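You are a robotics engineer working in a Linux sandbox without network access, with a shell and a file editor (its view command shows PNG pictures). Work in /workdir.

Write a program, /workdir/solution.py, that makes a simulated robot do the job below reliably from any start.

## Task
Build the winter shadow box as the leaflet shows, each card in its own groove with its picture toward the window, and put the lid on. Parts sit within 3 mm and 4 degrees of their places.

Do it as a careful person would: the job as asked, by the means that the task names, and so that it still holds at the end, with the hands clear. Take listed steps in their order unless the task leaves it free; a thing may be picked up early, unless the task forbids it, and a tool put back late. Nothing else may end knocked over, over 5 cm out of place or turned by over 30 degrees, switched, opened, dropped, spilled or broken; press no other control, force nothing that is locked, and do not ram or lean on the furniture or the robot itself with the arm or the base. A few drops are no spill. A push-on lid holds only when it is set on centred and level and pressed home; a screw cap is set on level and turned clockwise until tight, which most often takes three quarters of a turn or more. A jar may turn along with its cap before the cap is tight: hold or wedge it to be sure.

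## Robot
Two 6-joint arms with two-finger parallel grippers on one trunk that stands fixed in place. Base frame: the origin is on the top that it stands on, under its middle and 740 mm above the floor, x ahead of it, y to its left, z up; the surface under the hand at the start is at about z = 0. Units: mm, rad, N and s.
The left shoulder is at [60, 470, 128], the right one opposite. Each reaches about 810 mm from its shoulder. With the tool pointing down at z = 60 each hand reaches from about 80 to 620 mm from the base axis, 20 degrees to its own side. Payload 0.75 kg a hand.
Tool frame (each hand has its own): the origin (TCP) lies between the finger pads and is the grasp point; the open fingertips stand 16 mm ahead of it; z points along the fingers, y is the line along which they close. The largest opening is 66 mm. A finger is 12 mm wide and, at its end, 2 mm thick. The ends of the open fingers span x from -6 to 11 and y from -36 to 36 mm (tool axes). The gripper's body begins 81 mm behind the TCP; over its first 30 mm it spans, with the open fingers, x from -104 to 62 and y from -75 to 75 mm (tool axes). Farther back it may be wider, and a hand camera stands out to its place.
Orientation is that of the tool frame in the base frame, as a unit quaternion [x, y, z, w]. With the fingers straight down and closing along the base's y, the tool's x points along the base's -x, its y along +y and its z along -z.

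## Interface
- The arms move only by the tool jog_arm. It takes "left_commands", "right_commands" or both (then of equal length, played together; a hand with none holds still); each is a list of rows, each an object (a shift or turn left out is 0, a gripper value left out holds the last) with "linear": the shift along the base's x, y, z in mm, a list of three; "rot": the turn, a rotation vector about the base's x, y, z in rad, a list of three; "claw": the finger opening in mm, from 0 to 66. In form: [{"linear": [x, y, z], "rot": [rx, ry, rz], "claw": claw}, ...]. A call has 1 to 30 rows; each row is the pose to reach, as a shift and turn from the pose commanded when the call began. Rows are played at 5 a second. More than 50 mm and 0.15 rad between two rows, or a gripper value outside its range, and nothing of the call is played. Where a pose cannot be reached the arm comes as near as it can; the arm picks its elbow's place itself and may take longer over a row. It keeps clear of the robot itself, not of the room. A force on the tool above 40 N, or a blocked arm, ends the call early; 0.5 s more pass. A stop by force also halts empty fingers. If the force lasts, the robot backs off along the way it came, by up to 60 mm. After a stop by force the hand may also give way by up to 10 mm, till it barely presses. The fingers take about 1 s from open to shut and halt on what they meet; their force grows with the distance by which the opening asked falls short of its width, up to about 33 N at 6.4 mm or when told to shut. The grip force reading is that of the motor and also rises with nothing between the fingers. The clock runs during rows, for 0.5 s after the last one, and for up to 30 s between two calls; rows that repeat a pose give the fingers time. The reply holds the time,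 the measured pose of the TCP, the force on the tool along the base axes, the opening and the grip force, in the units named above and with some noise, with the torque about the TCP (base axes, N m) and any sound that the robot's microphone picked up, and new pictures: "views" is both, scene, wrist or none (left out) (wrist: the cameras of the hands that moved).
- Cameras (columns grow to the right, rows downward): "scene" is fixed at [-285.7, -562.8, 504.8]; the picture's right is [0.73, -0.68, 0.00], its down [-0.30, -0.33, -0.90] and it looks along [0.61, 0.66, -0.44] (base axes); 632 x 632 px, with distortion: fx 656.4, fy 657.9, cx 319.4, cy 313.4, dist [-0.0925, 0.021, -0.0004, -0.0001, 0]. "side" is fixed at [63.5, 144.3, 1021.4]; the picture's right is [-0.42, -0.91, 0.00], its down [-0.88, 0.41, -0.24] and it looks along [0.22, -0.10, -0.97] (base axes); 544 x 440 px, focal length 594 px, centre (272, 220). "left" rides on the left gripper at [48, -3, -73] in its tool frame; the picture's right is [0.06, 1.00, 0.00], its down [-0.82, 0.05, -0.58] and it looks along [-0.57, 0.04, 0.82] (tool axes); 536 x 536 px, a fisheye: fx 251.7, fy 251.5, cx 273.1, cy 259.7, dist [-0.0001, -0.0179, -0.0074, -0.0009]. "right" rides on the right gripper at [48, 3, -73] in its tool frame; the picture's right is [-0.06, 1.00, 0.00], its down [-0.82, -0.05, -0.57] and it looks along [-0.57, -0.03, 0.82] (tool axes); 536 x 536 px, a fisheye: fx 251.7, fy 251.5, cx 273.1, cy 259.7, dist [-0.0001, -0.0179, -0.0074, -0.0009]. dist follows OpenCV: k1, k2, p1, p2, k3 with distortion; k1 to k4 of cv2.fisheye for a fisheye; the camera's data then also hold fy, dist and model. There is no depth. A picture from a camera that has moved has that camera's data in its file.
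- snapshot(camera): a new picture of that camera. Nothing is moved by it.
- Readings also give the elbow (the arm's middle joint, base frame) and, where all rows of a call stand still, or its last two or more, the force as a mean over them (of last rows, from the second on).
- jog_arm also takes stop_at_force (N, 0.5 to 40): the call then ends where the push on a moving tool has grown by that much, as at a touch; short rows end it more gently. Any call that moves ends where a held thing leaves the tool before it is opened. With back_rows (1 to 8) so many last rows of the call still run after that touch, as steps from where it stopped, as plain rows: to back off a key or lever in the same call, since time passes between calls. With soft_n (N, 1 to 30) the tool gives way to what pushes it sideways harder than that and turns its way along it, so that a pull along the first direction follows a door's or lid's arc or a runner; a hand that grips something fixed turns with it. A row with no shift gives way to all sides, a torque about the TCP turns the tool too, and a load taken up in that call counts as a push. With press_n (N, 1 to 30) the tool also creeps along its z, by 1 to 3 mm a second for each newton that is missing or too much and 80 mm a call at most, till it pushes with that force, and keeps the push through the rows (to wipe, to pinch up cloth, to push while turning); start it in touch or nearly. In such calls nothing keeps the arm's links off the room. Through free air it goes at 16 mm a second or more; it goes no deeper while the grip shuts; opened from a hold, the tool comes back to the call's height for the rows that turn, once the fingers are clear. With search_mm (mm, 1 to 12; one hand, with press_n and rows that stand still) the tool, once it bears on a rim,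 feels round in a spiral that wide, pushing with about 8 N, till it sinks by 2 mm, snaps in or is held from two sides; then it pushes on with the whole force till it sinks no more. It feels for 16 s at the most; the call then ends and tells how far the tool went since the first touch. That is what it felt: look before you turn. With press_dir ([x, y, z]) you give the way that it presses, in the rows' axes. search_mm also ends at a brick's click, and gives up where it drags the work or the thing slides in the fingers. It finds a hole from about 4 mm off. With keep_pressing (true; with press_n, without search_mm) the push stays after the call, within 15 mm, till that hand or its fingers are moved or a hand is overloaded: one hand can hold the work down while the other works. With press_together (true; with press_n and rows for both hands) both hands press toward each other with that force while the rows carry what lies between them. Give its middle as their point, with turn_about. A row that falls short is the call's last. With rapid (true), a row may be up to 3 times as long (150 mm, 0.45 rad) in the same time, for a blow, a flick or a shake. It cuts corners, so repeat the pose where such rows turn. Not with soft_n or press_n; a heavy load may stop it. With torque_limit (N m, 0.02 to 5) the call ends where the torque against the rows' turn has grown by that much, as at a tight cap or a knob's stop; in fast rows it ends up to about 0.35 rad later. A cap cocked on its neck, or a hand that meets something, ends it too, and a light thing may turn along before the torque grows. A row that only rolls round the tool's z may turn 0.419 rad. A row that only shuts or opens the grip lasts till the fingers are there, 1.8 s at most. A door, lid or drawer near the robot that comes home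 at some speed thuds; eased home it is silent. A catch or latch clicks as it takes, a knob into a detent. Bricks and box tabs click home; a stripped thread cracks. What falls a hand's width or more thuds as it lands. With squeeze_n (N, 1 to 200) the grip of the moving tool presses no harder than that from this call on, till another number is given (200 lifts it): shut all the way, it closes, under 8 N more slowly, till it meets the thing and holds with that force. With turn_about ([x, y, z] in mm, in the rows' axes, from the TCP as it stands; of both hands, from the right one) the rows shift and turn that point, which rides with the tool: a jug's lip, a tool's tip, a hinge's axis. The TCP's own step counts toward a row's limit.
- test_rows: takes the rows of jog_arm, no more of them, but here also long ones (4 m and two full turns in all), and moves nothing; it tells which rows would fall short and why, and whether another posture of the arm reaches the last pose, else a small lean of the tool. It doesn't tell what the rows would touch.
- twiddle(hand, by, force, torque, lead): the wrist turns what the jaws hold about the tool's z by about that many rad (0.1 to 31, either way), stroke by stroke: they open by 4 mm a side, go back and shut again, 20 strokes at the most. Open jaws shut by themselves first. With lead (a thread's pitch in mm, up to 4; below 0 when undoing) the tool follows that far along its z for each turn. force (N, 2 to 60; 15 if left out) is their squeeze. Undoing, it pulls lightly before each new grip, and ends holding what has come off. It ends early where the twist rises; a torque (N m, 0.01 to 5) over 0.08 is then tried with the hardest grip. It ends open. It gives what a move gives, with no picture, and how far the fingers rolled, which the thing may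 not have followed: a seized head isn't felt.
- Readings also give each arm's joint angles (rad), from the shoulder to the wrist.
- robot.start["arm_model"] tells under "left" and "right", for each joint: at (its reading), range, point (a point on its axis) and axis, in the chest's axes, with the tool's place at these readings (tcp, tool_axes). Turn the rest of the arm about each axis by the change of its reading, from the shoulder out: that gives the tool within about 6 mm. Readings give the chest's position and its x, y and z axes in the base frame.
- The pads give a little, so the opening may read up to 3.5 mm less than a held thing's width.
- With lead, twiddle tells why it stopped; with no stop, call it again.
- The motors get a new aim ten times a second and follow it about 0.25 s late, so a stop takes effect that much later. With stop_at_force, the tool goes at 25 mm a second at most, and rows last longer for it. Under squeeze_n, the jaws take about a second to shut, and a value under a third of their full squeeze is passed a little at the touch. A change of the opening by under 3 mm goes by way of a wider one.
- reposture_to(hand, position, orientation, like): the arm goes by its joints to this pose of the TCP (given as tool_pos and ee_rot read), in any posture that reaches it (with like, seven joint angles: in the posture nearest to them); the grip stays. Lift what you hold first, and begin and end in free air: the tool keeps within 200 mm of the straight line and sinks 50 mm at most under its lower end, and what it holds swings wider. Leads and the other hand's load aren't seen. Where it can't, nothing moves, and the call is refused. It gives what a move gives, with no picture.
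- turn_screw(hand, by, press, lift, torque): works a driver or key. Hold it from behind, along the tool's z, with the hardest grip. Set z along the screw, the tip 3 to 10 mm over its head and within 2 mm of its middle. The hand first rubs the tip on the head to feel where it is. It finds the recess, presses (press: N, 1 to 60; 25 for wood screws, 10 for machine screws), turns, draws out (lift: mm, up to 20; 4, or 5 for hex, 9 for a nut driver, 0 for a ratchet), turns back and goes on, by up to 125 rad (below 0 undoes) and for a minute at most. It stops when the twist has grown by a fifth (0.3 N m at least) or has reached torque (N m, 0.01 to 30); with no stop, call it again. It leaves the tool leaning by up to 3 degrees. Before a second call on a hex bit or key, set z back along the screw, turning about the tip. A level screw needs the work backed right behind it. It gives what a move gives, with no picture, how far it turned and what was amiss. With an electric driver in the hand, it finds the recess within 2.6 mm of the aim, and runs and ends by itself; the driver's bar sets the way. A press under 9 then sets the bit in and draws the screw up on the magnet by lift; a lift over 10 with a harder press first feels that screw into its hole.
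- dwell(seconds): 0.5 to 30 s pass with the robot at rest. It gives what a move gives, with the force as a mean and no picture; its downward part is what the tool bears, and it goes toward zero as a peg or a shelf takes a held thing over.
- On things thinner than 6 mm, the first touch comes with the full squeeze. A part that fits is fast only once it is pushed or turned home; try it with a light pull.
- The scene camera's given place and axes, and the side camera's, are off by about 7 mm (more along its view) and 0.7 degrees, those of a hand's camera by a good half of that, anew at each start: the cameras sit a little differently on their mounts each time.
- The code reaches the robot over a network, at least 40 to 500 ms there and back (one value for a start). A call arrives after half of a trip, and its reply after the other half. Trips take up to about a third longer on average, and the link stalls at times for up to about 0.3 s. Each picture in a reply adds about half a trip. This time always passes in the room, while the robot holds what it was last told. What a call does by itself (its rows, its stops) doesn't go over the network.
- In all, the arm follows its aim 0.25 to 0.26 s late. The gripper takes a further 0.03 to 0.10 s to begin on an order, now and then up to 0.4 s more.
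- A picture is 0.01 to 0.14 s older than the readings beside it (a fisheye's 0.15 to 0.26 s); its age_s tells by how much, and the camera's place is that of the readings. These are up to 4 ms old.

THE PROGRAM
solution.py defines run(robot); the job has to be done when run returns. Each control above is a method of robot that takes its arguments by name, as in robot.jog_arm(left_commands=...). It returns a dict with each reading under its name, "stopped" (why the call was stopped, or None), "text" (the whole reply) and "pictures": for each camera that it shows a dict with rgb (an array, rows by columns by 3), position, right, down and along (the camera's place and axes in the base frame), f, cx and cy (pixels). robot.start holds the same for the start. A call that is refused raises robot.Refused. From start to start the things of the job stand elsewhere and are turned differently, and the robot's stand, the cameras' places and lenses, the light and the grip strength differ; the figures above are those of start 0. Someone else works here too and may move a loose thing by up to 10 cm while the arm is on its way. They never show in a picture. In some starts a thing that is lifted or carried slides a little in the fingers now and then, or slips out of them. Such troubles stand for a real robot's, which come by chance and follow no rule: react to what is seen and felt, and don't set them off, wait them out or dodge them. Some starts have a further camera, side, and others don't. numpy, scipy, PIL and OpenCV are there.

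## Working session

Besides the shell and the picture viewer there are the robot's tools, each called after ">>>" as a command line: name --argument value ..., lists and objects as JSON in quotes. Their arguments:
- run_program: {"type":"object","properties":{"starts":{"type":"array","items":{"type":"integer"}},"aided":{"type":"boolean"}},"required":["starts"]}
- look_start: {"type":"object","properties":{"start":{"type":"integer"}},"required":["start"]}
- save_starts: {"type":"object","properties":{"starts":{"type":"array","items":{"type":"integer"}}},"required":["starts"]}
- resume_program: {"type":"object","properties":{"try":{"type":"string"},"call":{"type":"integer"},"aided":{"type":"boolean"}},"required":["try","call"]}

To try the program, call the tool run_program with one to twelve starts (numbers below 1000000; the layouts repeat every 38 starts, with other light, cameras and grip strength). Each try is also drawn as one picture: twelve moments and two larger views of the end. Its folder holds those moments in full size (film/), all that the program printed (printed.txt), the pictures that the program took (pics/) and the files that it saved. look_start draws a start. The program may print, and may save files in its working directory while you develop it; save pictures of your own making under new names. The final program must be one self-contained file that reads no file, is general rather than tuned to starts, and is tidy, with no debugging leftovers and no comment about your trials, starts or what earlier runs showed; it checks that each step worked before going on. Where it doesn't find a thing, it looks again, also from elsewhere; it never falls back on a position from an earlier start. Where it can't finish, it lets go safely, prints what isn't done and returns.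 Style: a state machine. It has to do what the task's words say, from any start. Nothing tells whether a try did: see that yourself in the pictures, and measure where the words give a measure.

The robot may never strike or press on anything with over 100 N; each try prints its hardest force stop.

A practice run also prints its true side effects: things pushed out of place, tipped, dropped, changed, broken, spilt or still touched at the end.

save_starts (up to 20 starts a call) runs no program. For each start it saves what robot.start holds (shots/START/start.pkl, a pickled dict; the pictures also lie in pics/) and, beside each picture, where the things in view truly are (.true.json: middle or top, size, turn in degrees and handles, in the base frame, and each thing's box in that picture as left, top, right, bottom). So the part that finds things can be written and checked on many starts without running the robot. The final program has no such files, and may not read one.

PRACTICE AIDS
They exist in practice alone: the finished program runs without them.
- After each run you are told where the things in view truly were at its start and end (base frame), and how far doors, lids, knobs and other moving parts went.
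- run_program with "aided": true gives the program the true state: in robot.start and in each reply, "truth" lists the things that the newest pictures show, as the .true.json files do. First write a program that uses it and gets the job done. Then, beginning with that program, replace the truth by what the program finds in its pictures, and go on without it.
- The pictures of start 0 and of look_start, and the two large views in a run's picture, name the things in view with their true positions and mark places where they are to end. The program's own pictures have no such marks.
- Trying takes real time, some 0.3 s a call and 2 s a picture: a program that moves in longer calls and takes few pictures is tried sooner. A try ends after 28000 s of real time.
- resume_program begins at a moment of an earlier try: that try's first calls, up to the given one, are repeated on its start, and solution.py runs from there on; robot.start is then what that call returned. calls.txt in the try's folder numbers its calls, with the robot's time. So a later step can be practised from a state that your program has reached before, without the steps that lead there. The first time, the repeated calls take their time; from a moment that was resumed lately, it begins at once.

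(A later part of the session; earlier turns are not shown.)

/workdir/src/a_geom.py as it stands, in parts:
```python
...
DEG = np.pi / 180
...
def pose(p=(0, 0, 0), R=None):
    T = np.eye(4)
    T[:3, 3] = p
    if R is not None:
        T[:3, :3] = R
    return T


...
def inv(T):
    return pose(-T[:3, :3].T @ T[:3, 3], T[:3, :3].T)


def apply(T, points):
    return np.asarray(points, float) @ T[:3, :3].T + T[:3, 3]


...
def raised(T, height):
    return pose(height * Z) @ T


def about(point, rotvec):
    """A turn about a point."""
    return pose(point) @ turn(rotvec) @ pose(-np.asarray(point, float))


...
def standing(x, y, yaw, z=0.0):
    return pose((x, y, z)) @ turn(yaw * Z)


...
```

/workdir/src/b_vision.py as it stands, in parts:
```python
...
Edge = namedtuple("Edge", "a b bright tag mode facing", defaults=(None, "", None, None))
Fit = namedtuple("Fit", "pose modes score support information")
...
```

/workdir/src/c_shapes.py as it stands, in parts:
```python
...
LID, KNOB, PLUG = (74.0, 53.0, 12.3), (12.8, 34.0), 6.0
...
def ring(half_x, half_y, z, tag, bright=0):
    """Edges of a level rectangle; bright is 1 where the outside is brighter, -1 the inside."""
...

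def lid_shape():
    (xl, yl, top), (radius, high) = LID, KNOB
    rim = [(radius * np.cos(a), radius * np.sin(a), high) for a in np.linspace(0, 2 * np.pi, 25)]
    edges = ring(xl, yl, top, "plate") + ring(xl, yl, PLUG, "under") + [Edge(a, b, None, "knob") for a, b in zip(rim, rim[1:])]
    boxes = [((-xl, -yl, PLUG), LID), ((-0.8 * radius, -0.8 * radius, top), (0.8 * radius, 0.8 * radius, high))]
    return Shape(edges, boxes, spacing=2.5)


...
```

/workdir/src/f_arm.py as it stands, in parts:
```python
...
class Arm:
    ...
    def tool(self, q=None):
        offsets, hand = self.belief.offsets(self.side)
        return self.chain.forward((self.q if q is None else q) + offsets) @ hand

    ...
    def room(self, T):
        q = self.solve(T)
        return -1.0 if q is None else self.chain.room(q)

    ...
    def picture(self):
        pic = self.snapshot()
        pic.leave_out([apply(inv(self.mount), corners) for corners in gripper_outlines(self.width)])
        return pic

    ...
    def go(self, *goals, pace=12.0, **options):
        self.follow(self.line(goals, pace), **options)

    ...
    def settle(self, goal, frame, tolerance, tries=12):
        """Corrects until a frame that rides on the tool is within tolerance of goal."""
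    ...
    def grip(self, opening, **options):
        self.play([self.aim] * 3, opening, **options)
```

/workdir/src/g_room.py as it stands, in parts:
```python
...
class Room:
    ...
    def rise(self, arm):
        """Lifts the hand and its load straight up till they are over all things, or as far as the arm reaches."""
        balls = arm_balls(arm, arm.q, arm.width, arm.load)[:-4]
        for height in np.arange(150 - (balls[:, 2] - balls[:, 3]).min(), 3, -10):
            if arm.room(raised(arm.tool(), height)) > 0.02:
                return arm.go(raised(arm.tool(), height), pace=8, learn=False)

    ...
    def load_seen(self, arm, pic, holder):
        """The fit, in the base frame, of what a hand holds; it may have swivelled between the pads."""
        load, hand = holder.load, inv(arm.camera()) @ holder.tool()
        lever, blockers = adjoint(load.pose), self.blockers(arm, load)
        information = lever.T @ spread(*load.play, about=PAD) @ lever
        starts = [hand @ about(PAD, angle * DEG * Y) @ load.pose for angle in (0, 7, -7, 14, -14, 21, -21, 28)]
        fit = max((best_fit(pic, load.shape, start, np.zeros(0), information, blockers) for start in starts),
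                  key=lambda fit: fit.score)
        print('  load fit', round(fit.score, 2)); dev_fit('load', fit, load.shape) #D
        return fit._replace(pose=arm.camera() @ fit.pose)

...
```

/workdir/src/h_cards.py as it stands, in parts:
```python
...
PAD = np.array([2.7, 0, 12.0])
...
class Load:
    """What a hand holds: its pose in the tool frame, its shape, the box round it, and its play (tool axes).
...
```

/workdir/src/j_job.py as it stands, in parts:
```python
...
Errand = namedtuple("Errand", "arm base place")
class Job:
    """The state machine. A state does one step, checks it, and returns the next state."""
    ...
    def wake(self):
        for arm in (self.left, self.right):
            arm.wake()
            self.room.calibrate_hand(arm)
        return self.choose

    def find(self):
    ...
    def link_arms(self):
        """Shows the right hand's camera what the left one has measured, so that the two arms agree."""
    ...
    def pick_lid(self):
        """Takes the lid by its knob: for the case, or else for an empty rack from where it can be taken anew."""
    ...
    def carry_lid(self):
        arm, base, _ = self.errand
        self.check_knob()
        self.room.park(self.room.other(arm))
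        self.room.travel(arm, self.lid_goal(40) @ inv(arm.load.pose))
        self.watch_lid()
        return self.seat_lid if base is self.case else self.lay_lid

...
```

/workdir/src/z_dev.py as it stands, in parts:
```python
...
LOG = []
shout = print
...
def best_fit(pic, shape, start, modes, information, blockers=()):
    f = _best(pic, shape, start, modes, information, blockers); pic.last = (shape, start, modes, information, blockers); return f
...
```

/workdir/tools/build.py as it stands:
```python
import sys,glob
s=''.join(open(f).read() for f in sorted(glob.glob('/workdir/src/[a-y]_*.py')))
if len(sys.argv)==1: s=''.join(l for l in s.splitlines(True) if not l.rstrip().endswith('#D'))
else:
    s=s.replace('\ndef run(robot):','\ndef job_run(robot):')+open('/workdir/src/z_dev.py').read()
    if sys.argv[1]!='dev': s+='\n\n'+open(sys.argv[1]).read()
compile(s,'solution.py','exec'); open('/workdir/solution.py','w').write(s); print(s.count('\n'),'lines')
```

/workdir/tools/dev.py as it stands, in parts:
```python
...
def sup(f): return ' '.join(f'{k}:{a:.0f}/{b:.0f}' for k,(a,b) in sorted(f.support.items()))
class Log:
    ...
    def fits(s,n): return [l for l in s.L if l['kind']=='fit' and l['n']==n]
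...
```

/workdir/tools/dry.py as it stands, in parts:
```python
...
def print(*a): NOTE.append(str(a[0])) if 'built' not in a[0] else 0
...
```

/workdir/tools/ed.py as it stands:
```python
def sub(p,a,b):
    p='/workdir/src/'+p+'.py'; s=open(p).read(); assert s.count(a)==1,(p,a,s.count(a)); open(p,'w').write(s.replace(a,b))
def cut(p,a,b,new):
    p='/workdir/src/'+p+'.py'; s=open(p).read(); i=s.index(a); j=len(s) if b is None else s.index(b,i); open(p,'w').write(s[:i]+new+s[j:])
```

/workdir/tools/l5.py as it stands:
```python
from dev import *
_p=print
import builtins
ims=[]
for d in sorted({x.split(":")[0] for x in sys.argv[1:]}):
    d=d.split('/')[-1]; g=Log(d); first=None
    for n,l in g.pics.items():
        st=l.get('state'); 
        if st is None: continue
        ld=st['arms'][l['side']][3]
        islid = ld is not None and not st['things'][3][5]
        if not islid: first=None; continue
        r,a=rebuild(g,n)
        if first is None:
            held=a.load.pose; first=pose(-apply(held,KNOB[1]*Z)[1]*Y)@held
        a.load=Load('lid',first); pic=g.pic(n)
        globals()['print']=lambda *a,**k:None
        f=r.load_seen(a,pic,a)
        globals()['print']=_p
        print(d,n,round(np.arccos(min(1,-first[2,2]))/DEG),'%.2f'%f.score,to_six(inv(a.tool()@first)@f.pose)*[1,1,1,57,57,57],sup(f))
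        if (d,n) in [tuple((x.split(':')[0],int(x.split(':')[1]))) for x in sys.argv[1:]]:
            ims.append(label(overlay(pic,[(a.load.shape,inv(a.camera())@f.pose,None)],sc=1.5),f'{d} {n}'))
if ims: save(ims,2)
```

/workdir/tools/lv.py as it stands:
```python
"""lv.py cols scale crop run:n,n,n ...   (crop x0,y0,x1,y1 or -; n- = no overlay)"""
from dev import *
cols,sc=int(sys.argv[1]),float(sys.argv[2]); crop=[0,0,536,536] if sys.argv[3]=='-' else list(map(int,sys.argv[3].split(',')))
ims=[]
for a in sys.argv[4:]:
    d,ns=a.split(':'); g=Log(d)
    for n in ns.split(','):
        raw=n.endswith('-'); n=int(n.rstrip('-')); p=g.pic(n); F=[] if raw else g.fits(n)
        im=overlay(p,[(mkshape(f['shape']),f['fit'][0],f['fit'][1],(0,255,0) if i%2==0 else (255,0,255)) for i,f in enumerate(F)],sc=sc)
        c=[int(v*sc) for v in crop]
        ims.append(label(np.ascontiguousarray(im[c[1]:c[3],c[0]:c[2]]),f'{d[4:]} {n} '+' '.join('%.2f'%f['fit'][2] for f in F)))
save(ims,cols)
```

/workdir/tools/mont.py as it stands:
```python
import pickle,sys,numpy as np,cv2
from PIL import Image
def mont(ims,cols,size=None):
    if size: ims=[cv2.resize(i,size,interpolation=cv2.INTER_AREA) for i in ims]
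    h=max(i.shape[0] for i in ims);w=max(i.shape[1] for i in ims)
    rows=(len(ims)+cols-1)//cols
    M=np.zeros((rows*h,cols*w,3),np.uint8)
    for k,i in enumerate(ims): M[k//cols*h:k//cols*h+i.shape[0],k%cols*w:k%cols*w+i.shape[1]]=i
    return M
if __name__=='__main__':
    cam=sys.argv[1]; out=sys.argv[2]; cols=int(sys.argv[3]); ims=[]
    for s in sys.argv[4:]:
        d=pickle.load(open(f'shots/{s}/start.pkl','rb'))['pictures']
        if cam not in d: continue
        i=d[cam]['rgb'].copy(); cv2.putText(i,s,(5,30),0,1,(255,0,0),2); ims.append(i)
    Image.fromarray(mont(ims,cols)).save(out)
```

View /workdir/v/a.png

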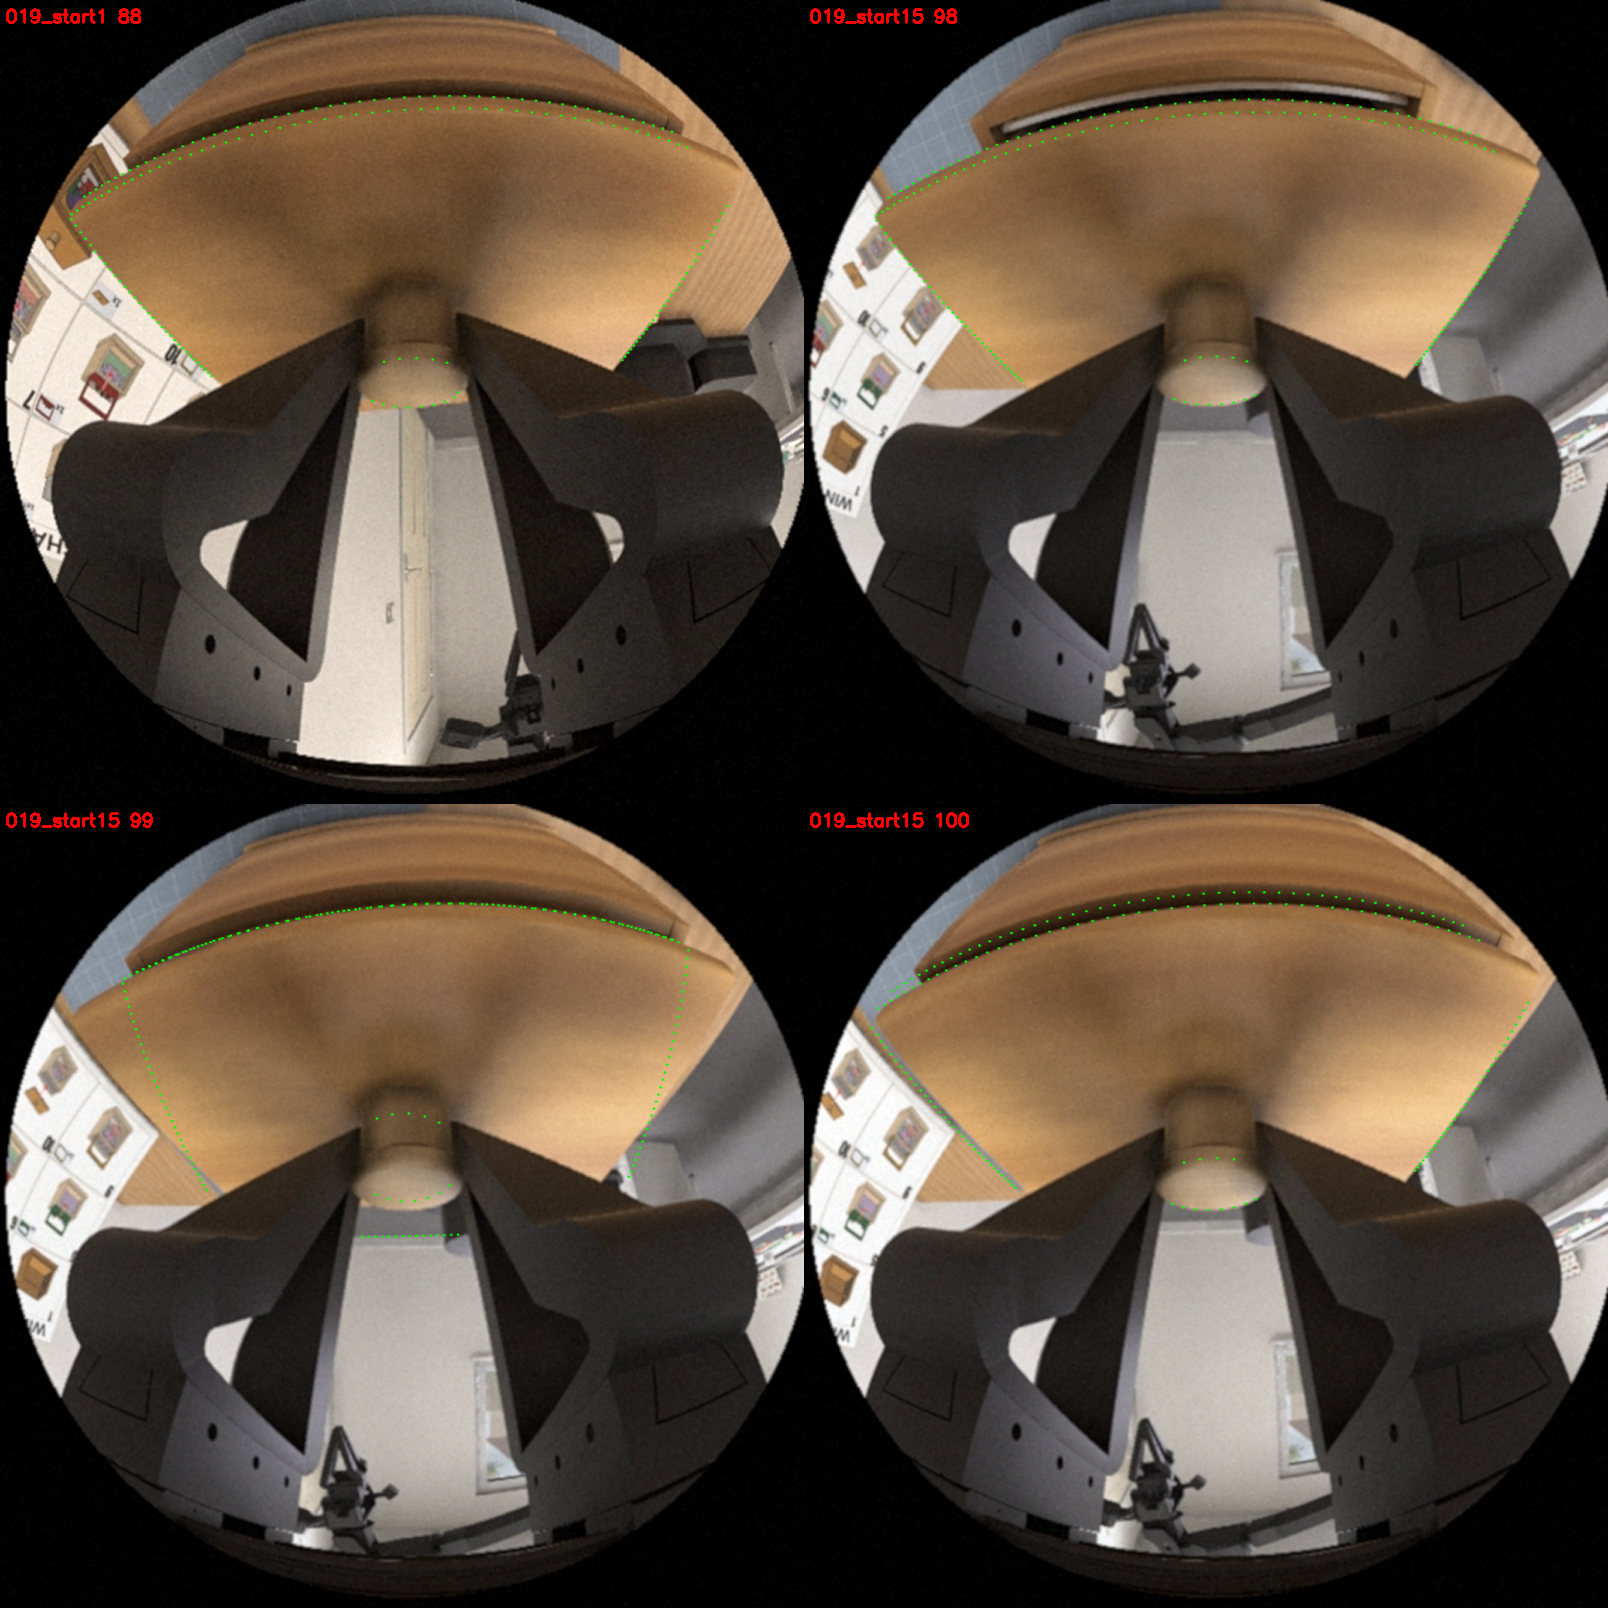

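```bash
cd /workdir/tools && cat > e_tmp.py <<'EOF'
from ed import *
sub('c_shapes','''    edges = ring(xl, yl, top, "plate") + ring(xl, yl, PLUG, "under") + [Edge(a, b, None, "knob") for a, b in zip(rim, rim[1:])]
''','''    edges = [Edge(a, b, None, "knob") for a, b in zip(rim, rim[1:])]
    for z, tag, way in ((top, "plate", -1), (PLUG, "under", 1)):
        edges += [edge._replace(bright=None, facing=way * edge.bright) for edge in ring(xl, yl, z, tag, 1)]
''')
sub('c_shapes','''def lid_shape():
''','''def lid_shape():
    """The knob's top and the plate's outline: of each side the upper or the lower edge, whichever lies outermost."""
''')
EOF
python3 e_tmp.py; sed -i 's/^for d in sorted({x.split.*$/for d in sorted({x.split(":")[0] for x in sys.argv[1:]}):/' l5.py
python3 l5.py 019_start15:98 019_start1:88 019_start4:1 019_start5:1 019_start7:1 019_start3:1| grep -v "load fit" | awk '$3>5'
```

```text
019_start1 87 30 0.76 [-0.15  1.45 -0.58 -0.11  0.27  0.16] knob:12/20 plate:69/87 under:66/78
019_start1 88 30 0.73 [ 0.02  1.45 -0.57 -0.07  0.37  0.16] knob:7/20 plate:62/87 under:72/78
019_start1 89 30 0.74 [ 0.08  1.43 -0.57 -0.09  0.38  0.18] knob:9/20 plate:62/87 under:73/78
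019_start15 98 30 0.67 [0.35 0.3  0.36 0.01 0.02 0.  ] knob:6/18 plate:69/90 under:58/79
019_start15 99 30 0.59 [-0.41  0.49  1.19 -0.15  0.4  -0.19] knob:8/20 plate:49/89 under:59/79
019_start15 100 30 0.76 [ 0.01  0.26  0.49 -0.11 -0.1  -0.13] knob:10/20 plate:70/90 under:71/79
019_start15 101 30 0.70 [ 0.18  0.23  0.59 -0.24  0.07 -0.18] knob:10/20 plate:58/90 under:71/79
019_start3 125 15 0.69 [-0.32 -0.08 -0.03  0.09  0.14 -0.01] knob:7/20 plate:131/171
019_start3 126 15 0.70 [-0.22 -0.09 -0.26 -0.24  0.15 -0.01] knob:6/20 plate:134/171
019_start3 127 15 0.72 [-0.34 -0.08 -0.02  0.04  0.07  0.04] knob:8/20 plate:137/171
019_start3 128 15 0.73 [-0.33 -0.08 -0.08 -0.07  0.13 -0.01] knob:6/20 plate:139/171
019_start4 98 30 0.63 [-0.34 -0.23  0.18 -0.11  0.06 -0.07] knob:7/20 plate:119/172 under:39/62
019_start4 99 30 0.57 [-0.37 -0.19  0.2  -0.01  0.05  0.03] knob:6/20 plate:105/170 under:39/62
019_start4 100 30 0.62 [-0.29 -0.16 -0.06  0.2   0.1  -0.01] knob:4/20 plate:116/172 under:44/62
019_start4 101 30 0.55 [-0.23 -0.1  -0.22  0.21  0.27  0.09] knob:3/20 plate:107/172 under:36/62
019_start5 98 30 0.75 [ 0.03  0.02  0.61  0.2  -0.38  0.05] knob:9/20 plate:126/152
019_start5 99 30 0.66 [ 0.01  0.01  0.69  0.09 -0.22  0.15] knob:9/20 plate:112/153
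019_start5 100 30 0.65 [ 0.01 -0.    0.66  0.06 -0.17  0.16] knob:9/20 plate:109/153
019_start7 108 15 0.67 [ 4.74 -0.06 -1.31  0.   -9.    0.06] knob:9/20 plate:139/191
019_start7 109 15 0.60 [ 4.71 -0.39 -0.68  0.2  -8.95  0.11] knob:4/20 plate:128/191
019_start7 110 15 0.53 [ 4.74 -0.06 -1.03  0.19 -9.28  0.02] knob:9/20 plate:108/191
019_start7 111 15 0.65 [ 4.53 -0.06 -0.83 -0.05 -8.95  0.19] knob:8/20 plate:135/191
```

```bash
cd /workdir/tools && cat > e_tmp.py <<'EOF'
from ed import *
sub('g_room','''        starts = [hand @ about(PAD, angle * DEG * Y) @ load.pose for angle in (0, 7, -7, 14, -14, 21, -21, 28)]
        fit = max((best_fit(pic, load.shape, start, np.zeros(0), information, blockers) for start in starts),
                  key=lambda fit: fit.score)
''','''        fits = {angle: best_fit(pic, load.shape, hand @ about(PAD, angle * DEG * Y) @ load.pose, np.zeros(0), information, blockers)
                for angle in (0, 7, -7, 14, -14, 21, -21, 28)}
        fit = fits[max(fits, key=lambda angle: fits[angle].score - 0.002 * abs(angle))]
''')
EOF
python3 e_tmp.py; cat > ../exp/lid2.py <<'EOF'
def experiment(robot):
    job = Job(robot); room = job.room
    def truth(arm):
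        arm.picture(); T = {t['name'][-4:].strip(): t for t in LOG[-1]['truth'] if 'shadow box' in t['name']}
        return [(k, np.round(t['centre'], 1).tolist(), round(t['yaw'], 1)) for k, t in T.items()]
    job.wake(); job.find(); job.faced = True; job.link_arms(); job.placed = 8; job.stock = {}
    home = room.lid.pose.copy()
    for err in ((0, 0, 0), (2, -2, 1), (-2, 2, -1), (2, 2, -1.5)):
        try:
            job.pick_lid(); arm = job.errand.arm; G = inv(arm.load.pose)
            job.errand = job.errand._replace(place=job.errand.place @ standing(err[0], err[1], err[2] * DEG))
            state = job.carry_lid
            while state != job.choose:
                print('==', state.__name__); state = state()
            out = 'home'
        except Trouble as t:
            out = str(t); print('setback', t)
        r = truth(arm); print(err, out, r); shout(err, out, [x[1][2] for x in r if x[0] == 'lid'])
        if arm.load is None:
            G2 = pose(-apply(inv(room.lid.pose) @ arm.tool(), (0, 0, 0)) * [1, 1, 0] * 0) @ G
            arm.go(raised(room.lid.pose, 20) @ G); arm.go(room.lid.pose @ G, pace=6); arm.settle(room.lid.pose, inv(G), (1.5, 1.5, 1.5, 1, 1, 2)); arm.grip(0)
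            arm.load = Load("lid", inv(arm.tool()) @ room.lid.pose); room.things.remove(room.lid)
        arm.go(raised(arm.tool(), 25), pace=5, learn=False)
        room.lid.pose = home.copy(); job.errand = Errand(arm, room.lid, np.eye(4))
        job.carry_lid()(); room.rise(arm)
EOF
cd .. && python3 tools/build.py exp/lid2.py
```

```text
2086 lines
```

>>> run_program --starts '[1,5,9,15]' --aided true

```text
start 1: the program ran to its end; ended at 92 s after 36 calls; force stops 0; side effects: none; picture: runs/021_start1/film.png
truly, at the start (base frame, mm): shadow box case middle [293.0, 112.0, 67.0], turned 172.0 degrees; foil card middle [232.0, 294.0, 61.0], turned -80.0 degrees; sky card middle [210.0, -74.0, 61.0], turned -96.0 degrees; mountain card middle [113.0, 273.0, 61.0], turned -80.0 degrees; forest card middle [289.0, -82.0, 61.0], turned -96.0 degrees; village card middle [192.0, 287.0, 61.0], turned -80.0 degrees; snowman card middle [170.0, -70.0, 61.0], turned -96.0 degrees; tree card middle [250.0, -78.0, 61.0], turned -96.0 degrees; arch card middle [153.0, 280.0, 61.0], turned -80.0 degrees; shadow box lid middle [338.0, -264.0, 17.0], turned 90.0 degrees; slotted rack middle [228.0, -76.0, 10.0], turned -96.0 degrees; leaflet middle [565.0, 126.0, 131.0], turned -86.0 degrees; slotted rack middle [174.0, 284.0, 10.0], turned -80.0 degrees; lock bar middle [337.0, -374.0, 10.0], turned -90.0 degrees; letter u block middle [222.0, -381.0, 12.0], turned -93.0 degrees; letter e block middle [376.0, -442.0, 12.0], turned -87.0 degrees
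truly, at the end (base frame, mm): shadow box case middle [293.0, 112.0, 67.0], turned 172.0 degrees; foil card middle [232.0, 294.0, 61.0], turned -80.0 degrees; sky card middle [210.0, -74.0, 61.0], turned -96.0 degrees; mountain card middle [113.0, 273.0, 61.0], turned -80.0 degrees; forest card middle [289.0, -82.0, 61.0], turned -96.0 degrees; village card middle [192.0, 287.0, 61.0], turned -80.0 degrees; snowman card middle [170.0, -70.0, 61.0], turned -96.0 degrees; tree card middle [250.0, -78.0, 61.0], turned -96.0 degrees; arch card middle [153.0, 280.0, 61.0], turned -80.0 degrees; shadow box lid middle [412.0, -244.0, 17.0], turned 92.0 degrees; lock bar middle [337.0, -374.0, 10.0], turned -90.0 degrees; letter u block middle [222.0, -381.0, 12.0], turned -93.0 degrees; letter e block middle [376.0, -442.0, 12.0], turned -87.0 degrees; spacing block middle [297.0, -443.0, 9.0], turned -95.0 degrees; letter r block middle [222.0, -443.0, 12.0], turned -97.0 degrees; slotted rack middle [228.0, -76.0, 10.0], turned -96.0 degrees
rr, out, [x[1][2] for x in r if x[0] == 'lid'])
              ^^^
UnboundLocalError: cannot access local variable 'arm' where it is not associated with a value

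 | push 0 insp 0 back 0 HO 0 setbacks ['he lid is not where it was']

start 5: the program ran to its end; ended at 407 s after 169 calls; force stops 0; side effects: none; picture: runs/021_start5/film.png
truly, at the start (base frame, mm): shadow box case middle [215.0, 97.0, 67.0], turned 24.0 degrees; foil card middle [258.0, 292.0, 61.0], turned -113.0 degrees; sky card middle [264.0, -80.0, 61.0], turned -85.0 degrees; mountain card middle [147.0, 339.0, 61.0], turned -113.0 degrees; forest card middle [343.0, -72.0, 61.0], turned -85.0 degrees; village card middle [221.0, 308.0, 61.0], turned -113.0 degrees; snowman card middle [224.0, -83.0, 61.0], turned -85.0 degrees; tree card middle [304.0, -76.0, 61.0], turned -85.0 degrees; arch card middle [184.0, 324.0, 61.0], turned -113.0 degrees; shadow box lid middle [81.0, -142.0, 15.0], turned 160.0 degrees; slotted rack middle [282.0, -78.0, 10.0], turned -85.0 degrees; leaflet middle [556.0, 9.0, 131.0], turned -93.0 degrees; slotted rack middle [204.0, 315.0, 10.0], turned -113.0 degrees; lock bar middle [337.0, -374.0, 10.0], turned -90.0 degrees; letter u block middle [222.0, -381.0, 12.0], turned -93.0 degrees; letter e block middle [376.0, -442.0, 12.0], turned -87.0 degrees
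truly, at the end (base frame, mm): shadow box case middle [215.0, 97.0, 67.0], turned 24.0 degrees; foil card middle [258.0, 292.0, 61.0], turned -113.0 degrees; sky card middle [264.0, -80.0, 61.0], turned -85.0 degrees; mountain card middle [147.0, 339.0, 61.0], turned -113.0 degrees; forest card middle [343.0, -72.0, 61.0], turned -85.0 degrees; village card middle [221.0, 308.0, 61.0], turned -113.0 degrees; snowman card middle [224.0, -83.0, 61.0], turned -85.0 degrees; tree card middle [304.0, -76.0, 61.0], turned -85.0 degrees; arch card middle [184.0, 324.0, 61.0], turned -113.0 degrees; shadow box lid middle [82.0, -141.0, 15.0], turned 159.0 degrees; slotted rack middle [282.0, -78.0, 10.0], turned -85.0 degrees; letter u block middle [222.0, -381.0, 12.0], turned -93.0 degrees; letter r block middle [222.0, -443.0, 12.0], turned -97.0 degrees; slotted rack middle [204.0, 315.0, 10.0], turned -113.0 degrees; lock bar middle [337.0, -374.0, 10.0], turned -90.0 degrees; spacing block middle [297.0, -443.0, 9.0], turned -95.0 degrees
(0, 0, 0) home [145.0]
(2, -2, 1) home [145.0]
(-2, 2, -1) the lid does not go into the case [150.0]
(2, 2, -1.5) the lid does not go into the case [150.0]
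  lid in hand [ 0.5   1.96  0.54  2.93 -0.51 -0.12] | push 0 insp 0 back 0 HO 0 setbacks ['he lid does not go into the case', 'he lid does not go into the case']

start 9: the program ran to its end; ended at 174 s after 71 calls; force stops 0; side effects: none; picture: runs/021_start9/film.png
truly, at the start (base frame, mm): shadow box case middle [199.0, 93.0, 67.0], turned -56.0 degrees; foil card middle [261.0, 315.0, 61.0], turned -74.0 degrees; sky card middle [247.0, -95.0, 61.0], turned -89.0 degrees; mountain card middle [146.0, 281.0, 61.0], turned -74.0 degrees; forest card middle [327.0, -94.0, 61.0], turned -89.0 degrees; village card middle [222.0, 304.0, 61.0], turned -74.0 degrees; snowman card middle [207.0, -95.0, 61.0], turned -89.0 degrees; tree card middle [287.0, -94.0, 61.0], turned -89.0 degrees; arch card middle [184.0, 293.0, 61.0], turned -74.0 degrees; shadow box lid middle [123.0, -255.0, 16.0], turned -1.0 degrees; slotted rack middle [265.0, -94.0, 10.0], turned -89.0 degrees; slotted rack middle [205.0, 299.0, 10.0], turned -74.0 degrees; leaflet middle [581.0, 84.0, 131.0], turned -91.0 degrees; lock bar middle [337.0, -374.0, 10.0], turned -90.0 degrees; letter u block middle [222.0, -381.0, 12.0], turned -93.0 degrees; letter e block middle [376.0, -442.0, 12.0], turned -87.0 degrees
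truly, at the end (base frame, mm): shadow box case middle [119.0, 92.0, 66.0], turned -50.0 degrees; foil card middle [261.0, 315.0, 61.0], turned -74.0 degrees; sky card middle [247.0, -95.0, 61.0], turned -89.0 degrees; mountain card middle [146.0, 281.0, 61.0], turned -74.0 degrees; forest card middle [327.0, -94.0, 61.0], turned -89.0 degrees; village card middle [222.0, 304.0, 61.0], turned -74.0 degrees; snowman card middle [207.0, -95.0, 61.0], turned -89.0 degrees; tree card middle [287.0, -94.0, 61.0], turned -89.0 degrees; arch card middle [184.0, 293.0, 61.0], turned -74.0 degrees; shadow box lid middle [121.0, -258.0, 16.0], turned -1.0 degrees; letter u block middle [222.0, -381.0, 12.0], turned -93.0 degrees; letter r block middle [222.0, -443.0, 12.0], turned -97.0 degrees; slotted rack middle [265.0, -94.0, 10.0], turned -89.0 degrees; lock bar middle [337.0, -374.0, 10.0], turned -90.0 degrees; spacing block middle [297.0, -443.0, 9.0], turned -95.0 degrees; letter i block middle [220.0, -504.0, 12.0], turned -90.0 degrees
(0, 0, 0) the lid does not go into the case [151.0]
(2, -2, 1) the case is not where it was [16.0]
 ~~~~~~~~~~~~~~~~~^~~
ValueError: matmul: Input operand 1 does not have enough dimensions (has 0, gufunc core with signature (n?,k),(k,m?)->(n?,m?) requires 1)

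 | push 0 insp 0 back 0 HO 0 setbacks ['he lid does not go into the case', 'he case is not where it was']

start 15: the program ran to its end; ended at 429 s after 167 calls; force stops 0; side effects: none; picture: runs/021_start15/film.png
truly, at the start (base frame, mm): shadow box case middle [174.0, 96.0, 66.0], turned -175.0 degrees; foil card middle [248.0, 303.0, 61.0], turned -89.0 degrees; sky card middle [184.0, -93.0, 61.0], turned -77.0 degrees; mountain card middle [128.0, 300.0, 61.0], turned -89.0 degrees; forest card middle [262.0, -76.0, 61.0], turned -77.0 degrees; village card middle [208.0, 302.0, 61.0], turned -89.0 degrees; snowman card middle [145.0, -102.0, 61.0], turned -77.0 degrees; tree card middle [223.0, -84.0, 61.0], turned -77.0 degrees; arch card middle [168.0, 301.0, 61.0], turned -89.0 degrees; shadow box lid middle [330.0, -262.0, 17.0], turned -167.0 degrees; slotted rack middle [202.0, -89.0, 10.0], turned -77.0 degrees; leaflet middle [561.0, 120.0, 131.0], turned -86.0 degrees; slotted rack middle [189.0, 301.0, 10.0], turned -89.0 degrees; lock bar middle [337.0, -374.0, 10.0], turned -90.0 degrees; letter u block middle [222.0, -381.0, 12.0], turned -93.0 degrees
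truly, at the end (base frame, mm): shadow box case middle [172.0, 99.0, 66.0], turned -178.0 degrees; foil card middle [248.0, 303.0, 61.0], turned -89.0 degrees; sky card middle [184.0, -93.0, 61.0], turned -77.0 degrees; mountain card middle [128.0, 300.0, 61.0], turned -89.0 degrees; forest card middle [262.0, -76.0, 61.0], turned -77.0 degrees; village card middle [208.0, 302.0, 61.0], turned -89.0 degrees; snowman card middle [145.0, -102.0, 61.0], turned -77.0 degrees; tree card middle [223.0, -84.0, 61.0], turned -77.0 degrees; arch card middle [168.0, 301.0, 61.0], turned -89.0 degrees; shadow box lid middle [325.0, -264.0, 17.0], turned -167.0 degrees; lock bar middle [337.0, -374.0, 10.0], turned -90.0 degrees; letter u block middle [222.0, -381.0, 12.0], turned -93.0 degrees; spacing block middle [297.0, -443.0, 9.0], turned -95.0 degrees; letter e block middle [376.0, -442.0, 12.0], turned -87.0 degrees; letter r block middle [222.0, -443.0, 12.0], turned -97.0 degrees; slotted rack middle [202.0, -89.0, 10.0], turned -77.0 degrees
(0, 0, 0) home [144.0]
(2, -2, 1) the lid does not go into the case [149.0]
(-2, 2, -1) home [144.0]
(2, 2, -1.5) the lid is not home [148.0]
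  lid in hand [ 0.08 -0.47  0.58  0.18  0.26  0.11] | push 0 insp 0 back 0 HO 0 setbacks ['he lid does not go into the case', 'he lid is not home']
```

```bash
cd /workdir && for s in 5 15; do echo "--- $s"; sed -n '/lid \(left\|right\)/,$p' runs/021_start$s/trace.txt | grep -v "load fit\|^==\|width" | cut -c1-190; done; sed -n '/lid \(left\|right\)/,$p' runs/021_start9/trace.txt | grep -v "load fit\|^==\|width" | head -16| cut -c1-190;  sed -n '/lid \(left\|right\)/,$p' runs/021_start1/trace.txt | head -5
```

```text
--- 5
  lid right 30 case
  pic14 r case 0.80 miss [-0.03  2.29  0.81  0.03  0.69  0.12] sur 3 at [215.   99.8  -0.3] 24.2 
  pic15 r lid 0.83 miss [ 0.69  0.51  0.55  0.06 -0.32  0.05] sur 1 at [  79.3 -138.8   -2.5] 160.1 
  pic16 r lid 0.74 miss [ 0.41  0.33  0.19  0.06 -0.32  0.22] sur 2 at [  78.7 -138.6   -2.3] 160.1 
  lid in hand [ 0.06 -0.13  0.66  0.03 -0.57 -0.08]
  lid in hand [ 0.   -0.02  0.02  0.02  0.09 -0.04]
  aim [ 1 -1] [-0.18 -0.19 -0.84  0.22  0.1  -0.12]
  down [ 1.13  1.15 -2.57  0.68 -0.22  0.11] [-0.9  4.3 11.6]
  pic19 r lid 0.73 miss [-1.83  4.88 -2.8   1.06 -0.55  0.37] sur 4 at [213.5 100.1 127.7] -155.4 
  lid on case [ 0.69  0.2  -0.12  0.05 -0.25  0.21]
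  pressed [0.81 2.29 3.64] [ 1.8  7.8 14.3]
  pic20 r lid 0.75 miss [ 0.01 -0.03 -0.09  0.17 -0.07  0.05] sur 0 at [213.5 100.  127.7] -155.4 
  lid on case [ 0.73  0.26 -0.2   0.21 -0.31  0.26] [-0.8  -0.41  0.01  0.4 ]
(0, 0, 0) home [('case', [215.0, 97.0, 67.0], 24.0), ('lid', [216.0, 97.0, 145.0], -156.0)]
  lid in hand [-0.15  0.21  0.07 -0.11  0.12 -0.1 ]
  lid right 30 case
  pic23 r case 0.74 miss [-0.24  0.56 -0.27  0.06 -0.14 -0.04] sur 0 at [213.1 101.1  -0.2] 24.3 
  pic24 r lid 0.84 miss [-0.02 -0.16 -0.38  0.15 -0.21 -0.02] sur 0 at [  77.9 -135.8   -2.1] 160.0 
  pic25 r lid 0.74 miss [-0.06 -0.03  0.12  0.25 -0.17  0.11] sur 1 at [  77.9 -135.8   -2. ] 160.1 
  lid in hand [ 0.26  0.17  0.41 -0.06 -0.22 -0.13]
  lid in hand [ 0.03 -0.05 -0.11 -0.23  0.25 -0.02]
  aim [ 1 -1] [ 0.16 -0.11  0.06  0.04  0.01 -0.05]
  down [ 3.75 -1.81  0.55  0.04 -0.44  0.13] [-0.1 -2.4  6. ]
  pic28 r lid 0.74 miss [-2.19  4.44  0.14  0.34 -0.8  -0.71] sur 3 at [212.6 101.  127.6] -155.4 
  lid on case [-2.11  2.57 -0.28  0.16 -0.33 -0.74]
  pressed [0.49 1.54 3.76] [ 0.1  6.6 16.4]
  pic29 r lid 0.74 miss [-0.08 -0.14 -0.15  0.06 -0.04 -0.04] sur 0 at [212.6 101.1 127.4] -155.4 
  lid on case [-2.17  2.47 -0.43  0.22 -0.37 -0.78] [-1.12 -0.71 -0.15  0.26]
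(2, -2, 1) home [('case', [215.0, 97.0, 67.0], 24.0), ('lid', [215.0, 98.0, 145.0], -156.0)]
  lid in hand [-0.2   0.53  0.11 -0.44  0.41 -0.14]
  lid right 30 case
  pic32 r case 0.80 miss [ 0.53 -0.25  0.06  0.09  0.3   0.01] sur 1 at [212.5 101.6  -0.1] 24.4 
  pic33 r lid 0.84 miss [-0.56 -0.74  0.34  0.06 -0.23 -0.24] sur 0 at [  78.8 -136.9   -2.1] 159.5 
  pic34 r lid 0.76 miss [ 0.16  0.47  0.45  0.24 -0.28  0.09] sur 1 at [  78.4 -137.    -1.8] 159.5 
  lid in hand [ 0.04  0.1  -0.13  0.1  -0.34  0.02]
  lid in hand [ 0.03 -0.04 -0.06 -0.09  0.14 -0.02]
  aim [ 1 -1] [ 0.77  0.52  0.28  0.42 -0.23 -0.2 ]
  down [ 3.55 -1.04 -5.17  0.3  -0.86 -0.06] [ 0.  -2.5  5.8]
setback the lid does not go into the case
(-2, 2, -1) the lid does not go into the case [('case', [215.0, 97.0, 67.0], 24.0), ('lid', [217.0, 99.0, 150.0], -157.0)]
  lid in hand [ 0.03  0.26  0.09 -0.01  0.32 -0.06]
  lid right 30 case
  pic39 r case 0.80 miss [-0.43  0.1   0.04 -0.2  -0.02 -0.06] sur 0 at [212.2 101.3  -0.1] 24.3 
  pic40 r lid 0.84 miss [-0.54 -0.14  0.37 -0.26 -0.14 -0.09] sur 0 at [  76.9 -135.8   -2.2] 159.5 
  pic41 r lid 0.74 miss [ 0.36 -0.47  0.38  0.09 -0.2   0.17] sur 1 at [  76.6 -135.4   -2. ] 159.6 
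  lid in hand [ 0.15  0.17 -0.08  0.23 -0.4  -0.11]
  lid in hand [ 0.02 -0.02 -0.07 -0.09  0.13 -0.01]
  aim [ 1 -1] [-0.15  0.71 -0.01  0.23  0.22  0.26]
  down [ 3.64 -1.21 -4.06  0.34 -1.02 -0.17] [ 0.8 -5.4  7.2]
setback the lid does not go into the case
(2, 2, -1.5) the lid does not go into the case [('case', [215.0, 98.0, 67.0], 24.0), ('lid', [213.0, 97.0, 150.0], -158.0)]
  lid in hand [ 0.5   1.96  0.54  2.93 -0.51 -0.12]
--- 15
  lid right 30 case
  pic12 r case 0.75 miss [ 0.25  1.5   1.29 -0.02 -0.06 -0.19] sur 2 at [166.9  94.2  -1.6] 4.9 
  pic13 r lid 0.85 miss [ 0.    2.92 -0.28  0.2   0.1  -0.14] sur 4 at [ 324.8 -258.3    0.1] 13.7 
  pic14 r lid 0.81 miss [ 0.07 -1.42  1.1  -0.28  0.04 -0.29] sur 5 at [ 326.8 -259.     0.6] 13.8 
  lid in hand [-0.11  0.28  0.37  0.23  0.04  0.01]
  lid in hand [-0.07 -0.02 -0.11  0.03 -0.07  0.01]
  aim [-1  1] [ 0.11  0.34  0.24  0.01 -0.01 -0.08]
  down [-2.14 -1.69 -0.12 -0.38 -0.03  0.12] [0.9 1.8 8. ]
  pic17 r lid 0.52 miss [ 1.15 -2.45  0.91 -0.21 -0.17 -0.19] sur 1 at [166.2  98.1 125.4] 5.0 
  lid on case [-1.52  1.68 -0.81  0.02 -0.02 -0.12]
  pressed [0.74 2.61 4.5 ] [ 0.6  5.1 16.9]
  pic18 r lid 0.51 miss [ 0.33 -0.11 -0.08 -0.03  0.1   0.  ] sur 0 at [166.4  98.1 125.4] 5.0 
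  lid on case [-1.26  1.55 -0.89 -0.    0.08 -0.11] [-0.79 -0.79 -0.98 -0.99]
(0, 0, 0) home [('case', [174.0, 96.0, 66.0], -175.0), ('lid', [173.0, 96.0, 144.0], -175.0)]
  lid in hand [-0.04 -0.23  0.36  0.09  0.05  0.07]
  lid right 30 case
  pic21 r case 0.75 miss [-0.3   0.54  0.03 -0.07 -0.03 -0.03] sur 0 at [168.2  97.   -1.7] 5.1 
  pic22 r lid 0.85 miss [-1.87  0.52 -0.95 -0.13  0.09  0.23] sur 0 at [ 322.7 -258.7    0.4] 13.6 
  pic23 r lid 0.82 miss [-0.03 -0.35  0.65 -0.09 -0.03 -0.08] sur 1 at [ 323.1 -258.8    0.8] 13.6 
  lid in hand [-0.25 -0.12  0.01 -0.    0.05  0.23]
  lid in hand [-0.06  0.05 -0.04  0.01 -0.09 -0.07]
  aim [-1  1] [ 0.41 -0.18  0.49  0.04  0.14  0.11]
  down [-0.39 -1.5  -4.16 -0.56  0.21  0.22] [-1.1  0.5  9.6]
setback the lid does not go into the case
(2, -2, 1) the lid does not go into the case [('case', [174.0, 97.0, 66.0], -175.0), ('lid', [173.0, 98.0, 149.0], -175.0)]
  lid in hand [ 0.25 -0.51  0.17 -0.52 -0.24 -0.27]
  lid right 30 case
  pic28 r case 0.75 miss [ 0.46 -0.08 -0.14  0.03 -0.14  0.18] sur 0 at [169.2  97.4  -1.7] 5.3 
  pic29 r lid 0.85 miss [ 1.39  0.21  1.05 -0.25 -0.11  0.22] sur 0 at [ 324.9 -257.4    0.5] 13.7 
  pic30 r lid 0.82 miss [ 0.16 -0.52  0.54 -0.19  0.06 -0.1 ] sur 1 at [ 325.3 -257.7    0.9] 13.7 
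  lid in hand [-0.16  0.02  0.3   0.11  0.11  0.17]
  lid in hand [-0.04 -0.04  0.01  0.08 -0.05  0.01]
  aim [-1  1] [-0.03  0.36  0.46 -0.04  0.25  0.07]
  down [-2.33 -0.52 -0.88 -0.49  0.22 -0.  ] [0.9 1.  8. ]
  pic33 r lid 0.53 miss [-0.33 -3.04  1.75 -0.38 -0.01  0.35] sur 1 at [165.1  99.7 125.4] 4.7 
  lid on case [-1.69  0.28 -0.65  0.06 -0.    0.4 ]
  pressed [-0.46  2.74  4.29] [ 1.   5.2 16. ]
  pic34 r lid 0.53 miss [ 0.4  -0.33 -0.1  -0.08 -0.    0.06] sur 0 at [165.4  99.4 125.3] 4.8 
  lid on case [-1.31 -0.07 -0.74 -0.01 -0.01  0.45] [-0.74 -0.76 -0.72 -0.74]
(-2, 2, -1) home [('case', [174.0, 97.0, 66.0], -176.0), ('lid', [172.0, 97.0, 144.0], -176.0)]
  lid in hand [ 0.25 -0.47  0.47  0.15 -0.05 -0.04]
  lid right 30 case
  pic37 r case 0.75 miss [-0.68  0.3   0.14 -0.11  0.03 -0.55] sur 0 at [168.4  98.   -1.8] 4.8 
  pic38 r lid 0.84 miss [-0.06  0.24 -0.73 -0.3   0.13  0.12] sur 0 at [ 323.2 -259.     0.5] 13.9 
  pic39 r lid 0.82 miss [ 0.37 -0.15  0.59 -0.11  0.01 -0.05] sur 1 at [ 323.6 -259.1    0.8] 13.8 
  lid in hand [-0.3  -0.04  0.12  0.14  0.12  0.19]
  lid in hand [-0.05 -0.09 -0.13 -0.14 -0.06 -0.04]
  aim [-1  1] [ 0.56 -0.43 -0.64 -0.03 -0.02 -0.05]
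  down [-2.27  0.18 -3.1  -0.55  0.69 -0.23] [-0.1  1.3  8.3]
  pic42 r lid 0.54 miss [-0.11 -1.96 -0.25 -0.69 -1.94 -0.98] sur 3 at [169.4 101.9 128.9] 2.6 
  lid on case [-0.5   1.4   2.71 -0.03 -2.5  -0.72]
  pressed [0.72 2.29 4.33] [ 1.   4.9 17.9]
  pic43 r lid 0.55 miss [ 0.36  0.07 -0.45  0.06 -0.03  0.06] sur 0 at [169.8 102.  128.5] 2.6 
  lid on case [-0.11  1.5   2.29  0.03 -2.53 -0.66] [-1.02 -0.95  5.53  5.61]
setback the lid is not home
(2, 2, -1.5) the lid is not home [('case', [172.0, 99.0, 66.0], -178.0), ('lid', [176.0, 99.0, 148.0], -178.0)]
  lid in hand [ 0.08 -0.47  0.58  0.18  0.26  0.11]
  lid right 30 case
  pic14 r case 0.68 miss [-0.92  0.02  1.12 -0.36 -0.32  0.02] sur 2 at [203.6  88.6  -0.7] -56.9 
  pic15 r lid 0.83 miss [-0.49 -0.33 -0.13  0.03  0.19  0.18] sur 0 at [ 119.4 -257.7   -2.1] 178.2 
  pic16 r lid 0.67 miss [-0.41  0.08  0.24 -0.1  -0.02 -0.18] sur 1 at [ 119.8 -257.7   -2. ] 178.2 
  lid in hand [-1.65  0.03 -0.16 -0.07  0.35 -0.19]
  lid in hand [ 0.39  0.09  0.03 -0.15 -0.01 -0.01]
  aim [ 1 -1] [-0.09  0.02 -0.29 -0.2   0.25 -0.35]
  down [-0.18 -2.97 -4.93 -0.68 -0.97  0.67] [-2.2 -4.2  6.3]
setback the lid does not go into the case
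(0, 0, 0) the lid does not go into the case [('case', [119.0, 92.0, 66.0], -50.0), ('lid', [200.0, 89.0, 151.0], 124.0)]
  lid in hand [ 2.53 -0.69  0.32 -0.96 -1.41  0.4 ]
  lid right 30 case
  no case: 0.81 moved 80
setback the case is not where it was
(2, -2, 1) the case is not where it was [('case', [119.0, 92.0, 66.0], -50.0), ('lid', [122.0, -252.0, 16.0], -2.0)]
  lid in hand [-2.78 -0.36  1.89 -0.15  0.17 -0.71]
  lid right 30 case
  pic14 r case 0.76 miss [ 0.43 -0.55 -0.08 -0.26  0.43  0.11] sur 2 at [292.4 112.8  -1.1] -8.1 
  pic15 r lid 0.88 miss [-1.71 -0.49  0.78 -0.07  0.21 -0.04] sur 1 at [ 339.5 -263.3   -0.7] 90.3 
  no lid: 0.77 moved 77
setback the lid is not where it was
```

```bash
cd /workdir/tools && python3 lv.py 2 1.3 - 021_start15:17,42 021_start5:19 021_start9:18- && python3 - <<'EOF'
from dev import *
g=Log('021_start15')
for n in (13,14,17,42):
    for f in g.fits(n): print(n,f['name'],sup(Fit(*f['fit'])))
EOF
```

```text
13 lid knob:27/33 plate:107/117 under:43/46
14 lid knob:16/36 plate:127/145 under:77/79
17 lid knob:22/36 plate:117/170 under:12/73
42 lid knob:21/36 plate:117/167 under:17/74
```

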